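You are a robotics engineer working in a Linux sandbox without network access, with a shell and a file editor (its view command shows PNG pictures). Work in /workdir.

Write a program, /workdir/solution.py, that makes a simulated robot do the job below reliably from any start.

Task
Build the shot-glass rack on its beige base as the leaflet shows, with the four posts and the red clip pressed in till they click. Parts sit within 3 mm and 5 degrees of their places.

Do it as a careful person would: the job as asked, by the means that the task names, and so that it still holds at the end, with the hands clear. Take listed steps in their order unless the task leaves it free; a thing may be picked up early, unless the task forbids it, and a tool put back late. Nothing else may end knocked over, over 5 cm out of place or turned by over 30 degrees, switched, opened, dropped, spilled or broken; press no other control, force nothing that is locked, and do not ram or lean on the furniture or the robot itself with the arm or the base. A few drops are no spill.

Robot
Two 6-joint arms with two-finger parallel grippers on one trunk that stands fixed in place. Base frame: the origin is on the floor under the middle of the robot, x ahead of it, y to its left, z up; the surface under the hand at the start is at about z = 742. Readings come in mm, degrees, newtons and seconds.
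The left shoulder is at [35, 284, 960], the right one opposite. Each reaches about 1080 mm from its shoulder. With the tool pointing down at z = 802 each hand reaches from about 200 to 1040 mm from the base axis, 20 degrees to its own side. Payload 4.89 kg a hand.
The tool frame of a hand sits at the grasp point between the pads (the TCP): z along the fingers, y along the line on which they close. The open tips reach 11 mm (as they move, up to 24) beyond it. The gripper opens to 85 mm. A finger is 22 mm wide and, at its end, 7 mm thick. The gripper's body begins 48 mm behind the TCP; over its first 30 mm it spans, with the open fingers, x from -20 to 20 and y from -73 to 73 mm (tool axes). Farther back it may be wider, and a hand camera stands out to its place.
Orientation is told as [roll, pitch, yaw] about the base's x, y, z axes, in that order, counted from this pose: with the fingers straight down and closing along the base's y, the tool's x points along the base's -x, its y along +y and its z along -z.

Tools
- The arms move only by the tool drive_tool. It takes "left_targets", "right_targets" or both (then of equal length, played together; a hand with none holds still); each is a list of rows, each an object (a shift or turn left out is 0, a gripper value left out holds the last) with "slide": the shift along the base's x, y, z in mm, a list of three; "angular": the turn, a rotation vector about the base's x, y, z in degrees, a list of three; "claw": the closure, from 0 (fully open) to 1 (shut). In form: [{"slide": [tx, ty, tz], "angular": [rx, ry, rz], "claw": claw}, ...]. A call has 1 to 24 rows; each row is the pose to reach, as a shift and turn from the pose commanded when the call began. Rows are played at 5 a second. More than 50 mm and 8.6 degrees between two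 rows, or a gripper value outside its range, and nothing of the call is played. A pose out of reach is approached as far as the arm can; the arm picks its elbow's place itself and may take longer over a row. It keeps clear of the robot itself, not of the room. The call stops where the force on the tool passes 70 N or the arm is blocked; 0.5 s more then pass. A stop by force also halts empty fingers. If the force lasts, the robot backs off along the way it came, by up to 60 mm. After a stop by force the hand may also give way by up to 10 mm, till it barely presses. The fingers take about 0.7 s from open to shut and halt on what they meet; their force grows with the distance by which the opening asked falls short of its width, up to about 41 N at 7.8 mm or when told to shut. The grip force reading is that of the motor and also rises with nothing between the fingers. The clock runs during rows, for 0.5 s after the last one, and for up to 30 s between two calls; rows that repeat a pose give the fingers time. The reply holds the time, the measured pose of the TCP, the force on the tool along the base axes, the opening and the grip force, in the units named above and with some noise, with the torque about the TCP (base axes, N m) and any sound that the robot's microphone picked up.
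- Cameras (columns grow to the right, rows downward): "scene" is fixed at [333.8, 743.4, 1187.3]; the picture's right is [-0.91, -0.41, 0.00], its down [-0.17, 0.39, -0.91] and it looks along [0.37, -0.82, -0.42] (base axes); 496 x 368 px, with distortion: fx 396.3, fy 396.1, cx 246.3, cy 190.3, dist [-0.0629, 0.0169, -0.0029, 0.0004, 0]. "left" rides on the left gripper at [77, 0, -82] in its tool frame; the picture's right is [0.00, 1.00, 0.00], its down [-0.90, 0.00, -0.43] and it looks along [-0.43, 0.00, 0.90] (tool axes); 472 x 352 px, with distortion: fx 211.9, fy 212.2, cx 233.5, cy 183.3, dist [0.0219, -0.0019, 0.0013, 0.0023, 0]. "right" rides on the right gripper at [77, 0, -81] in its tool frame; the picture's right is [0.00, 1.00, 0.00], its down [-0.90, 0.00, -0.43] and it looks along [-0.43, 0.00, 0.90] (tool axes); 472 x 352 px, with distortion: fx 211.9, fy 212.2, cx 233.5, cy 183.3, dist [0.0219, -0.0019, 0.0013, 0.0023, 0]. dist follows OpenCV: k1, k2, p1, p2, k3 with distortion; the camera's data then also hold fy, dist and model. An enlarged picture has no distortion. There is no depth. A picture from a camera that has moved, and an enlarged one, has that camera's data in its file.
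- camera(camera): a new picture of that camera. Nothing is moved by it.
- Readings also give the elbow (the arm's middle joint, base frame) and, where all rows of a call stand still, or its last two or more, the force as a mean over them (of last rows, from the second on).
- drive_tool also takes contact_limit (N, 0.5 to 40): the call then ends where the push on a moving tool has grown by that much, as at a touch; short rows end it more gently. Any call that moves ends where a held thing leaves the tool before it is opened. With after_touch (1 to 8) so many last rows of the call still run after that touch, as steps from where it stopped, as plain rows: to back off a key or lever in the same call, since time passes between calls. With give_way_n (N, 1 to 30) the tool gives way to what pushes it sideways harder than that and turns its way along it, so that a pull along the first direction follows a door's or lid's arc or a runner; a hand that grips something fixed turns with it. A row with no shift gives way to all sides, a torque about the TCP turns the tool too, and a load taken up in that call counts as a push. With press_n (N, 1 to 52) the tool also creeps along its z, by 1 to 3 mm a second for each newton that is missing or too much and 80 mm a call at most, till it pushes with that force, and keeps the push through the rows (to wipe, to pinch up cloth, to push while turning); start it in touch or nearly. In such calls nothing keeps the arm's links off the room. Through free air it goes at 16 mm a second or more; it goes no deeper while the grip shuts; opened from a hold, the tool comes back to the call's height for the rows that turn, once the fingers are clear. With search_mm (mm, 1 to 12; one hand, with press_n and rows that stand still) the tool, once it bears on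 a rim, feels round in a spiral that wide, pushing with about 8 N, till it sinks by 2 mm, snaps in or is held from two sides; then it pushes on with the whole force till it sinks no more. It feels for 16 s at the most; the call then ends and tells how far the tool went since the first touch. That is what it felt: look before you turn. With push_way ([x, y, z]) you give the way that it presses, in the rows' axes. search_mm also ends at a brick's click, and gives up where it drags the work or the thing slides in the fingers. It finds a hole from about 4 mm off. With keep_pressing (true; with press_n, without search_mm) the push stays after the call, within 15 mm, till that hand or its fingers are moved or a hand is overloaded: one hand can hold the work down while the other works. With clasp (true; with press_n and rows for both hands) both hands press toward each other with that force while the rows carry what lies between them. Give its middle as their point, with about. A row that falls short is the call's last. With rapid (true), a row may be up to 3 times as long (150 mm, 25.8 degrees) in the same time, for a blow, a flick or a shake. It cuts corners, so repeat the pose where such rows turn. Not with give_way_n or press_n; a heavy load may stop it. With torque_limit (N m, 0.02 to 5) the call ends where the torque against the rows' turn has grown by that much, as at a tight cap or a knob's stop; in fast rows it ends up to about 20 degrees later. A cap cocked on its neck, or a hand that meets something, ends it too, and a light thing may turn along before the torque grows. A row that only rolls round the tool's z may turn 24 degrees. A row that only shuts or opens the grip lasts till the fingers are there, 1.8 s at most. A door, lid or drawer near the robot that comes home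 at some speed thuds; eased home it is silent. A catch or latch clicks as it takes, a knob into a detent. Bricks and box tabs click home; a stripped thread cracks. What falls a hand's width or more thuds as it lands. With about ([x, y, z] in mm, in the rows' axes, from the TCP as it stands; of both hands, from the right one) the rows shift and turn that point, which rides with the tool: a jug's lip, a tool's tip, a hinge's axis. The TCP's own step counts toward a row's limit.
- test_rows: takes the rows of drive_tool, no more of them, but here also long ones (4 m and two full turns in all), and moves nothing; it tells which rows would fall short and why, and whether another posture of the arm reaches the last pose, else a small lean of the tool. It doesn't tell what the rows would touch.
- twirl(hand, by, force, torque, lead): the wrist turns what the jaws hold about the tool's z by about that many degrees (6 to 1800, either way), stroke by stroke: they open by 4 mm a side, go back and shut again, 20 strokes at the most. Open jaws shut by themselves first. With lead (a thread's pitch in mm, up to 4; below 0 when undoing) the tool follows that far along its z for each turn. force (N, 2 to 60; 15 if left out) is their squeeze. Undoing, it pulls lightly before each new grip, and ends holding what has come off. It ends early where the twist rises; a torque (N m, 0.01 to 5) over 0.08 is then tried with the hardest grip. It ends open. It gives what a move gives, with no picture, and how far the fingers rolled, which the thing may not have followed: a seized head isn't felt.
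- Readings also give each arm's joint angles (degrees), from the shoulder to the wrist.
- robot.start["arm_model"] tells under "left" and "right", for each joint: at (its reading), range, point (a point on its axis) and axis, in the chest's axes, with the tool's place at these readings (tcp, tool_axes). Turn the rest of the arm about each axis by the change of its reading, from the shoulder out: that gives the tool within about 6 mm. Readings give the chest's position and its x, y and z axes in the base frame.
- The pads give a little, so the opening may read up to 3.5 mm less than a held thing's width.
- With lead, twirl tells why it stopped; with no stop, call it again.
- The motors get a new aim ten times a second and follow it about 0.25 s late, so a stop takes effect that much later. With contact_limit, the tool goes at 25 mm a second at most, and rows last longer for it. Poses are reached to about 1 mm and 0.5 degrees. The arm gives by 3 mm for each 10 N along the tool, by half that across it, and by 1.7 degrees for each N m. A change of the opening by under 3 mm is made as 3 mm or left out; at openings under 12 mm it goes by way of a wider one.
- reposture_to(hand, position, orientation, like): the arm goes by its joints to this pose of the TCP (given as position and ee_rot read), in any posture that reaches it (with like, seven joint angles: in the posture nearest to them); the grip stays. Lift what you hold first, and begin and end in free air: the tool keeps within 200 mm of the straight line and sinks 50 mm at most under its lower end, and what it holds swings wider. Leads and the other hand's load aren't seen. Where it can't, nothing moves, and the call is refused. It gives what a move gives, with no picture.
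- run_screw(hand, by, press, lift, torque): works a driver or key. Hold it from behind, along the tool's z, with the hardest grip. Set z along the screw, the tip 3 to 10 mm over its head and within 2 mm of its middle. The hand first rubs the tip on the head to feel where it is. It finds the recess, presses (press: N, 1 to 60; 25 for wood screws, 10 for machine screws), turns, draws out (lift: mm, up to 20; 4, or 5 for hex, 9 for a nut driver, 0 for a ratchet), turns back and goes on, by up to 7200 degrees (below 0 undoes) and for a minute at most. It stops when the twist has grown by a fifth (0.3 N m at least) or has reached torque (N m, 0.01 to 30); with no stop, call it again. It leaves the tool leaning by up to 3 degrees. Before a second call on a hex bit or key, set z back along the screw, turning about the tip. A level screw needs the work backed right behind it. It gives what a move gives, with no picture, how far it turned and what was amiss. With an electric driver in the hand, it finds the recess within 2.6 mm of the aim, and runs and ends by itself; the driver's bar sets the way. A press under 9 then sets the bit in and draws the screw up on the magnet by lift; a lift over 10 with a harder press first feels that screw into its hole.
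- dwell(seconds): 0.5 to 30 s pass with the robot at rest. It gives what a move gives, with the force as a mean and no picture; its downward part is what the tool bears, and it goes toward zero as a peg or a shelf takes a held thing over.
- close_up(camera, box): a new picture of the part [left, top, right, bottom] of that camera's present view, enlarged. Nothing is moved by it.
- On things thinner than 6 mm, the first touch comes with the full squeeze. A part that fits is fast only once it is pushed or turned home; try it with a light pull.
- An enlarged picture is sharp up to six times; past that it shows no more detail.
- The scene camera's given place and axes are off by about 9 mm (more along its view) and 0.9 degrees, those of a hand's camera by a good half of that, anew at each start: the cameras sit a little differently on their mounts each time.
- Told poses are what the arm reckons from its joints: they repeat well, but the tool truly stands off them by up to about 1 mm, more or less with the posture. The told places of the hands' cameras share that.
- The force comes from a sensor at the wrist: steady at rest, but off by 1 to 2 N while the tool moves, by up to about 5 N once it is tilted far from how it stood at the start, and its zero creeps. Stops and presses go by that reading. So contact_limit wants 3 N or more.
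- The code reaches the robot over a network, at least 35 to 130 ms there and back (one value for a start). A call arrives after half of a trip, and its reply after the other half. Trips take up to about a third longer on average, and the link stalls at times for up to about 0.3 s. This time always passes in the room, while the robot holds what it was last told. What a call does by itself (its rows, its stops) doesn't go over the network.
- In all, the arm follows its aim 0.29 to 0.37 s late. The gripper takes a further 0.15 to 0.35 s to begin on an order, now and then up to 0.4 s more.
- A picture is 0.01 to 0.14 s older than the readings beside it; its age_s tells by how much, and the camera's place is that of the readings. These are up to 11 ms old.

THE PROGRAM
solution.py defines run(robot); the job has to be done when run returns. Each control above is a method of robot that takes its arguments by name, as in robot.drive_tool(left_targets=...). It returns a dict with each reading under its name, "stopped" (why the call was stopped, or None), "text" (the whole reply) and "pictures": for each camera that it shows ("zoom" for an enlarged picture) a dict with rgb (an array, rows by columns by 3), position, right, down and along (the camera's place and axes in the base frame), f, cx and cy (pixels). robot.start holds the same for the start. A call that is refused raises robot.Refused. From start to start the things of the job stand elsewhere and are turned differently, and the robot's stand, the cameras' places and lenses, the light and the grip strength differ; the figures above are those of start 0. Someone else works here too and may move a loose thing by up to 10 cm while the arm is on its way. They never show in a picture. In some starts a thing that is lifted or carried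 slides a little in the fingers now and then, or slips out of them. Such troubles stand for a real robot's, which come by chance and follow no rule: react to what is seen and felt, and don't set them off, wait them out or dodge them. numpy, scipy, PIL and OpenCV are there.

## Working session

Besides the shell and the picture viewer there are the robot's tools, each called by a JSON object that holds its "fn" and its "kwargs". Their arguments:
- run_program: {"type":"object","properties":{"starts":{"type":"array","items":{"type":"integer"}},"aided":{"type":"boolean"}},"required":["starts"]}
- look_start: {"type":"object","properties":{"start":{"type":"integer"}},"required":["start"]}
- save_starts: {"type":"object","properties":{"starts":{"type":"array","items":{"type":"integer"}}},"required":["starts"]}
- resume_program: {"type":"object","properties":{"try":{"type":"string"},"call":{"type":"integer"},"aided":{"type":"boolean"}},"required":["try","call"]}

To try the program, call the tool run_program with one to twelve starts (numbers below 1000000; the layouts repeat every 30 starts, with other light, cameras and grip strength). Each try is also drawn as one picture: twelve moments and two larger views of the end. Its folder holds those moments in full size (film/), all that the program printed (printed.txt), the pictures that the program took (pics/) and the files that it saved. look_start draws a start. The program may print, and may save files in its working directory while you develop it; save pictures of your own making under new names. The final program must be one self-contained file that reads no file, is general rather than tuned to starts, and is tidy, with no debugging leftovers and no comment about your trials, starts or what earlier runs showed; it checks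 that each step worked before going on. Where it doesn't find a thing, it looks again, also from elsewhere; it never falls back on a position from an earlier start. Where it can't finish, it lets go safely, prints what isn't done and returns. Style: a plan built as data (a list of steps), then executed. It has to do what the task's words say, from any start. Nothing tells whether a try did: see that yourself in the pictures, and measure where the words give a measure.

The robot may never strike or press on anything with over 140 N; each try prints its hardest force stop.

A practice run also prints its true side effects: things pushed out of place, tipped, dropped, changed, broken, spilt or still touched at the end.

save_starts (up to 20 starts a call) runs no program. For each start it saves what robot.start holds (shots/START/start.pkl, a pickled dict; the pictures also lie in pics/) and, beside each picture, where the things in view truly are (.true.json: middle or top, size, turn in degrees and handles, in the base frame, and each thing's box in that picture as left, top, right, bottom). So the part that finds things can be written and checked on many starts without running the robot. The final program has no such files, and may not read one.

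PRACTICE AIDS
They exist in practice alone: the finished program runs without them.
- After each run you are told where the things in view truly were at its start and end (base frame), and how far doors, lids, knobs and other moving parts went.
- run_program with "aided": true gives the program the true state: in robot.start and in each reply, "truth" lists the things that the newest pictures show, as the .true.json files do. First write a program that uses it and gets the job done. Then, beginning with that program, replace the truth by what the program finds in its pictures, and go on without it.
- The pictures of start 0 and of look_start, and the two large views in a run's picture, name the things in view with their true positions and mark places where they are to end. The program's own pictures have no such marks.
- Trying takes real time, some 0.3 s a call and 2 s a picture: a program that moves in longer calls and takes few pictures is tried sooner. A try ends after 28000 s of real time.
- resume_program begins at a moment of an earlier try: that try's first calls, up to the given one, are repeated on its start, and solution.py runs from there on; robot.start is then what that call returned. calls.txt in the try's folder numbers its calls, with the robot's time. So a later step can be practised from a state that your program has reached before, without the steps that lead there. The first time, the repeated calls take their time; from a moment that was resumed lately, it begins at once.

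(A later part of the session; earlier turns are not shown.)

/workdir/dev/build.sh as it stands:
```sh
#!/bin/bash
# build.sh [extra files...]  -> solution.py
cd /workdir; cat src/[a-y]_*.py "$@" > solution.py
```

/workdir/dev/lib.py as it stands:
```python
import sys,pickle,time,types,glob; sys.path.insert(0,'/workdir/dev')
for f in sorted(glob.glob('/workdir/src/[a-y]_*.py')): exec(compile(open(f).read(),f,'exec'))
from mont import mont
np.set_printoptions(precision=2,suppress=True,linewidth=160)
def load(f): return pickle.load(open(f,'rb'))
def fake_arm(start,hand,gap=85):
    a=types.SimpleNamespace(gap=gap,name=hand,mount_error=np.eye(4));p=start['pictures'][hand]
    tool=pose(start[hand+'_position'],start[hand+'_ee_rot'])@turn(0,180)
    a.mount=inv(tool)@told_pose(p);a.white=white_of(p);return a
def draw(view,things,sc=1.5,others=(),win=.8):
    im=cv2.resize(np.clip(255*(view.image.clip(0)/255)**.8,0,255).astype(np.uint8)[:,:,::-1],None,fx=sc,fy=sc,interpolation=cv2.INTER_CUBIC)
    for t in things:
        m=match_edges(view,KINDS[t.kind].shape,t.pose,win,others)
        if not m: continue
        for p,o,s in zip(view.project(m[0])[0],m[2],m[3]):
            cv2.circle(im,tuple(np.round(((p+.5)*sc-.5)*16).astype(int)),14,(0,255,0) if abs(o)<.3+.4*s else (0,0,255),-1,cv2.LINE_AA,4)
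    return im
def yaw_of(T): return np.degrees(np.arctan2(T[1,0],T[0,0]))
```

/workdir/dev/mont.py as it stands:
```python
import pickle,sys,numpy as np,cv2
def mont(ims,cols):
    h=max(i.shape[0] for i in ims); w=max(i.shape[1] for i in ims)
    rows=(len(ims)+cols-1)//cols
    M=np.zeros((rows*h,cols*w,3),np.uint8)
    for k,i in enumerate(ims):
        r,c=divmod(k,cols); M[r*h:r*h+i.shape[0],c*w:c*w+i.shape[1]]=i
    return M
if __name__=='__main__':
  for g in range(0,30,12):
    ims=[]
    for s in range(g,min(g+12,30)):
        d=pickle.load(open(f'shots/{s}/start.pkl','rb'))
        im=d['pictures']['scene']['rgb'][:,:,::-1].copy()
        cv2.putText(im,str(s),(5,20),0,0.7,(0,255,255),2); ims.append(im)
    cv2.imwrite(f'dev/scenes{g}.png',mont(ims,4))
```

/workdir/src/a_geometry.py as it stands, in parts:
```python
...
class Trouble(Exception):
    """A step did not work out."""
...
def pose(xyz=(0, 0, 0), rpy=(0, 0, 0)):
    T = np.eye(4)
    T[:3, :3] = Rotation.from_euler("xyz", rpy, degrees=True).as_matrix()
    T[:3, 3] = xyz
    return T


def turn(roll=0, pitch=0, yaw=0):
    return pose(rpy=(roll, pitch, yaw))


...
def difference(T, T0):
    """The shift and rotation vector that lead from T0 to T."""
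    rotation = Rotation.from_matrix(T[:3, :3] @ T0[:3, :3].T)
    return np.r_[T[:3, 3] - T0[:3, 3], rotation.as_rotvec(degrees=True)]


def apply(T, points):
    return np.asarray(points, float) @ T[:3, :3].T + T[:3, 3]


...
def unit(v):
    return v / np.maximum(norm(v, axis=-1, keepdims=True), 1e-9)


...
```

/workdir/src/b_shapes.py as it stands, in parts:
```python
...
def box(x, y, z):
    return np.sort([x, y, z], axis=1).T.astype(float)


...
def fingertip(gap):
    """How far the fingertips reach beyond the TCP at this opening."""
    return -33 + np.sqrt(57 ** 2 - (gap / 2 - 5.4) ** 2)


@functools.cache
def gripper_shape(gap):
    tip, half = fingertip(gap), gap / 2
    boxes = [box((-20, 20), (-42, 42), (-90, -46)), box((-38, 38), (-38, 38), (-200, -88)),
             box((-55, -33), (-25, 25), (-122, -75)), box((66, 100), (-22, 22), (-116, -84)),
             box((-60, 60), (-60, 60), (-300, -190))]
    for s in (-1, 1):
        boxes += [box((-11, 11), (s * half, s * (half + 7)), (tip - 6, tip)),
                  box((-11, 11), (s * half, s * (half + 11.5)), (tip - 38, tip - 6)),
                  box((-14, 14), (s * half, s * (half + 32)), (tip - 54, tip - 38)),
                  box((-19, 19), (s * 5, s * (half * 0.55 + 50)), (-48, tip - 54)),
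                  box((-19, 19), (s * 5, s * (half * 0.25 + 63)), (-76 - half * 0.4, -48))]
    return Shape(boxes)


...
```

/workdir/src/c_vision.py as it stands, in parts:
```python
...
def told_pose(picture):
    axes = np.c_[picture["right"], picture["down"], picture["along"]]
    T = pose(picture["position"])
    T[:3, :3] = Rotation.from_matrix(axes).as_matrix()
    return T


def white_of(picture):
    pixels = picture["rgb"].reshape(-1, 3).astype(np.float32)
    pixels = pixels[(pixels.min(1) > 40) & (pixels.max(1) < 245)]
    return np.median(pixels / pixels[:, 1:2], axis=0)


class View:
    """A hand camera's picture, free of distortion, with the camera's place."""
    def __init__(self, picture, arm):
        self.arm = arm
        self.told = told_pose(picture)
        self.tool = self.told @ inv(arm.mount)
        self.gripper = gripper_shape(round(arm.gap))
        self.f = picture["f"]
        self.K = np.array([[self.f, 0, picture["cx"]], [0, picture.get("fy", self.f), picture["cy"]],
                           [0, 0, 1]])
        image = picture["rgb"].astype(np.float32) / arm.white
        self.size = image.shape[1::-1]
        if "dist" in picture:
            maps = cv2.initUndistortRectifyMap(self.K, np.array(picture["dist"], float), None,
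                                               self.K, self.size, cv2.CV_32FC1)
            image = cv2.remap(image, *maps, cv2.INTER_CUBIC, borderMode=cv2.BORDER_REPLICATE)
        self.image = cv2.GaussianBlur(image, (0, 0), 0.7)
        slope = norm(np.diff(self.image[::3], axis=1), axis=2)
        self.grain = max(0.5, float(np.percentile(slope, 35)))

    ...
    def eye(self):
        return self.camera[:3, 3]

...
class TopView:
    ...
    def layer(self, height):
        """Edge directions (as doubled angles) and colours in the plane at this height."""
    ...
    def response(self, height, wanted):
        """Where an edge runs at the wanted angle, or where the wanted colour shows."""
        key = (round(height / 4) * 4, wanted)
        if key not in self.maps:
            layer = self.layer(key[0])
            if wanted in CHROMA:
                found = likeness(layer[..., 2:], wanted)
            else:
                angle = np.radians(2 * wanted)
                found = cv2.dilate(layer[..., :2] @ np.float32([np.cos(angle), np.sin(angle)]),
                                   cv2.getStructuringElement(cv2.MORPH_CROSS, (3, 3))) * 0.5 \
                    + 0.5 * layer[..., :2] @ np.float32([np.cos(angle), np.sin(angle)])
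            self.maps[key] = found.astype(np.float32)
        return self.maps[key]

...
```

```bash
cd /workdir && cat > src/d_arms.py <<'E'
# ---------------------------------------------------------------- arms

FLIP = turn(pitch=180)
WRIST_BACK, WRIST_ASIDE, WRIST_LINK = 242, 134, 100
STRETCH_RANGE, ROLL_LIMIT = (250, 806), 168


def tool_pose(xyz, pitch=0, yaw=0):
    return pose(xyz, (0, pitch, yaw)) @ FLIP


class Arm:
    """One arm's readings, geometry, camera and load."""

    def __init__(self, name, start):
        self.name = name
        self.side = 1 if name == "left" else -1
        self.shoulder = np.add(start["chest position"], (60, 420 * self.side, 0))
        self.home = tool_pose((430, 470 * self.side, 1040))
        self.read(start)
        self.mount = inv(self.tool) @ told_pose(start["pictures"][name])
        self.mount_error = np.eye(4)
        self.white = white_of(start["pictures"][name])
        self.load = None

    def read(self, reply):
        self.tool = pose(reply[f"{self.name}_position"], reply[f"{self.name}_ee_rot"]) @ FLIP
        self.gap = reply[f"{self.name}_finger_gap"]
        self.force = np.array(reply[f"{self.name}_force"])

    @property
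    def held(self):
        """The load, with its pose in the room."""
        return self.load._replace(pose=self.tool @ self.load.pose)

    def wrist(self, position, pointing):
        """How far the arm stretches, and the tool's x and y axes when its last joint is at 0."""
        x, y, z = position - WRIST_BACK * pointing - self.shoulder
        aside = np.arcsin(min(1, WRIST_ASIDE / np.hypot(x, y)))
        heading = np.arctan2(y, x) + self.side * aside
        across = np.array([-np.sin(heading), np.cos(heading), 0])
        link = unit(np.cross(pointing, across))
        stretch = norm((x, y, z) + self.side * WRIST_ASIDE * across - WRIST_LINK * link)
        return stretch, -link, np.cross(link, pointing)

    def posture(self, T):
        """The arm's stretch and the roll of its last joint at this tool pose."""
        stretch, x, y = self.wrist(T[:3, 3], T[:3, 2])
        return stretch, np.degrees(np.arctan2(T[:3, 0] @ y, T[:3, 0] @ x))

    def reaches(self, T):
        stretch, roll = self.posture(T)
        return STRETCH_RANGE[0] < stretch < STRETCH_RANGE[1] and abs(roll) < ROLL_LIMIT

    def path(self, start, goal, count):
        """Poses along a straight move, turning the way round that the last joint allows."""
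        rolls = self.posture(start)[1], self.posture(goal)[1]
        poses = []
        for t in np.arange(1, count + 1) / count:
            T = start + t * (goal - start)
            T[:3, 2] = unit(T[:3, 2])
            T[:3, 0], T[:3, 1] = self.wrist(T[:3, 3], T[:3, 2])[1:]
            poses.append(T @ turn(yaw=np.interp(t, (0, 1), rolls)))
        return poses

    def rows_needed(self, start, goal, stride):
        poses = [start, *self.path(start, goal, 6)]
        steps = np.array([difference(b, a) for a, b in zip(poses, poses[1:])])
        rows = max(norm(steps[:, :3], axis=1).max() / stride, norm(steps[:, 3:], axis=1).max() / 8)
        return max(1, int(np.ceil(6 * rows)))


class Hands:
    """Moves the two arms and takes their pictures."""

    def __init__(self, robot):
        self.robot = robot
        self.arms = [Arm(name, robot.start) for name in ("left", "right")]

    def other(self, arm):
        return self.arms[arm is self.arms[0]]

    def play(self, paths, claw=None, **options):
        for arm, path in paths.items():
            steps = [difference(T, arm.tool).tolist() for T in path]
            grip = {} if claw is None else {"claw": claw}
            options[f"{arm.name}_targets"] = [{"slide": s[:3], "angular": s[3:], **grip} for s in steps]
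        reply = self.robot.drive_tool(**options)
        for arm in self.arms:
            arm.read(reply)
        return reply

    def move(self, goals, stride=48):
        """Moves the given arms straight to their goals, through free air."""
        count = max(arm.rows_needed(arm.tool, goal, stride) for arm, goal in goals.items())
        paths = {arm: arm.path(arm.tool, goal, count) + [goal] for arm, goal in goals.items()}
        for part in np.array_split(np.arange(count + 1), 1 + count // 20):
            reply = self.play({arm: [path[k] for k in part] for arm, path in paths.items()})
            if reply["stopped"]:
                raise Trouble(reply["stopped"])

    def feel(self, arm, goal, limit=5, stride=4):
        """Moves slowly toward the goal until a touch; gives the distance that is left."""
        count = min(23, arm.rows_needed(arm.tool, goal, stride))
        self.play({arm: arm.path(arm.tool, goal, count) + [goal]}, contact_limit=limit)
        return norm(difference(goal, arm.tool)[:3])

    def set_jaws(self, arm, gap):
        self.play({arm: [arm.tool] * 2}, claw=float(np.clip(1 - gap / 85, 0, 1)))

    def view(self, arm):
        return View(self.robot.camera(camera=arm.name)["pictures"][arm.name], arm)

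    def close_view(self, arm, points):
        """A picture of these points, as large as it can be."""
        local = apply(inv(arm.tool @ arm.mount @ arm.mount_error), points)
        pixels = arm.focal * local[:, :2] / np.maximum(local[:, 2:], 10) + arm.centre
        low, high = (np.clip(p, 0, arm.frame) for p in (pixels.min(0), pixels.max(0)))
        size = arm.frame * max(1 / 6, *((high - low) / arm.frame))
        if size[0] > 0.9 * arm.frame[0]:
            return self.view(arm)
        corner = np.clip((low + high - size) / 2, 0, arm.frame - size)
        reply = self.robot.close_up(camera=arm.name, box=[*corner.tolist(), *(corner + size).tolist()])
        return View(reply["pictures"]["zoom"], arm)


E
python3 - <<'E'
import re
s=open('/workdir/src/d_arms.py').read()
s=s.replace('''        self.mount = inv(self.tool) @ told_pose(start["pictures"][name])
        self.mount_error = np.eye(4)
        self.white = white_of(start["pictures"][name])
''','''        picture = start["pictures"][name]
        self.mount = inv(self.tool) @ told_pose(picture)
        self.mount_error = np.eye(4)
        self.white = white_of(picture)
        self.frame = np.array(picture["rgb"].shape[1::-1])
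        self.focal, self.centre = picture["f"], (picture["cx"], picture["cy"])
''')
open('/workdir/src/d_arms.py','w').write(s)
s=open('/workdir/src/b_shapes.py').read()
s=s.replace('''def gripper_shape(gap):
    tip, half = fingertip(gap), gap / 2
    boxes = [box((-20, 20), (-42, 42), (-90, -46)), box((-38, 38), (-38, 38), (-200, -88)),
             box((-55, -33), (-25, 25), (-122, -75)), box((66, 100), (-22, 22), (-116, -84)),
             box((-60, 60), (-60, 60), (-300, -190))]
''','''def gripper_shape(gap, whole=True):
    """The hand at this opening; if not whole, only what its own camera can see of it."""
    tip, half = fingertip(gap), gap / 2
    boxes = [box((-20, 20), (-42, 42), (-90, -46))]
    if whole:
        boxes += [box((-38, 38), (-38, 38), (-200, -88)), box((-55, -33), (-25, 25), (-122, -75)),
                  box((38, 100), (-22, 22), (-116, -78)), box((-60, 60), (-60, 60), (-300, -190))]
''')
open('/workdir/src/b_shapes.py','w').write(s)
s=open('/workdir/src/c_vision.py').read()
s=s.replace('gripper_shape(round(arm.gap))','gripper_shape(round(arm.gap), whole=False)')
s=s.replace('''                found = cv2.dilate(layer[..., :2] @ np.float32([np.cos(angle), np.sin(angle)]),
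                                   cv2.getStructuringElement(cv2.MORPH_CROSS, (3, 3))) * 0.5 \\
                    + 0.5 * layer[..., :2] @ np.float32([np.cos(angle), np.sin(angle)])
''','''                found = layer[..., :2] @ np.float32([np.cos(angle), np.sin(angle)])
                found = (found + cv2.dilate(found, cv2.getStructuringElement(cv2.MORPH_CROSS, (3, 3)))) / 2
''')
open('/workdir/src/c_vision.py','w').write(s)
E
cat > dev/survey.py <<'E'
import pickle
def run(robot):
    h=Hands(robot); out=[]; truth={}
    cam,clo=robot.camera,robot.close_up
    class R:
        def __getattr__(s,k): return getattr(robot,k)
        def camera(s,camera):
            r=cam(camera=camera); s.rec(camera,r['pictures'][camera],r); return r
        def close_up(s,camera,box):
            r=clo(camera=camera,box=box); s.rec(camera,r['pictures']['zoom'],r); return r
        def rec(s,hand,p,r):
            out.append((s.tag,hand,p,None))
            for t in r.get('truth') or []: truth[(t['name'],tuple(t['centre']))]=t
    h.robot=rr=R()
    for t in robot.start['truth']: truth[(t['name'],tuple(t['centre']))]=t
    L,Rt=h.arms
    for x,yl,yr in[(540,390,-130),(790,390,-130),(790,130,-390),(540,130,-390)]:
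        h.move({L:tool_pose((x,yl,1040)),Rt:tool_pose((x,yr,1040))})
        print(L.posture(L.tool),Rt.posture(Rt.tool),difference(L.tool,tool_pose((x,yl,1040))).round(2))
        for a in h.arms:
            rr.tag='survey'; h.view(a)
            rr.tag='zoom'; h.close_view(a,a.tool[:3,3]*(1,1,0)+[(-135,-150,741),(-135,150,741),(160,0,741)])
    b=[t for t in truth.values() if 'base' in t['name']][0]; c=np.array(b['centre'])
    rr.tag='cal'
    for a in h.arms:
        g=a.side
        for yaw,pitch,dist in[(-g*90,0,290),(0,25,290),(g*60,0,290)]:
            T=tool_pose((0,0,0),pitch,yaw); an=np.radians(12)
            T[:3,3]=c-apply(T,np.array([-np.sin(an),0,np.cos(an)])*dist+(77,0,-82))
            print(a.name,a.posture(T),a.reaches(T))
            h.move({a:T,h.other(a):h.other(a).home}); h.view(a); print(difference(a.tool,T).round(2))
    pickle.dump(dict(out=out,truth=list(truth.values()),start={k:v for k,v in robot.start.items()}),open('survey.pkl','wb'))
E
dev/build.sh dev/survey.py; python3 -c "
import sys; sys.path.insert(0,'dev')
from lib import *
d=load('shots/0/start.pkl')
for n in('left','right'):
    a=Arm(n,d);print(a.posture(a.tool),d[n+'_joint angles'], a.frame); print(a.path(a.tool,a.home,3)[-1]-a.home)
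"
```

```text
(np.float64(569.8522660175695), np.float64(-10.285079100922548)) [10.4, 17.6, 0.0, 91.6, 109.2, 90.0, 10.3] [472 352]
[[ 0. -0.  0.  0.]
 [ 0.  0.  0.  0.]
 [-0.  0.  0.  0.]
 [ 0.  0.  0.  0.]]
(np.float64(588.0893015068374), np.float64(-9.52601101271017)) [-9.5, 14.7, 0.0, 88.0, 102.7, 90.0, -9.5] [472 352]
[[ 0.  0.  0.  0.]
 [-0.  0.  0.  0.]
 [ 0.  0.  0.  0.]
 [ 0.  0.  0.  0.]]
```

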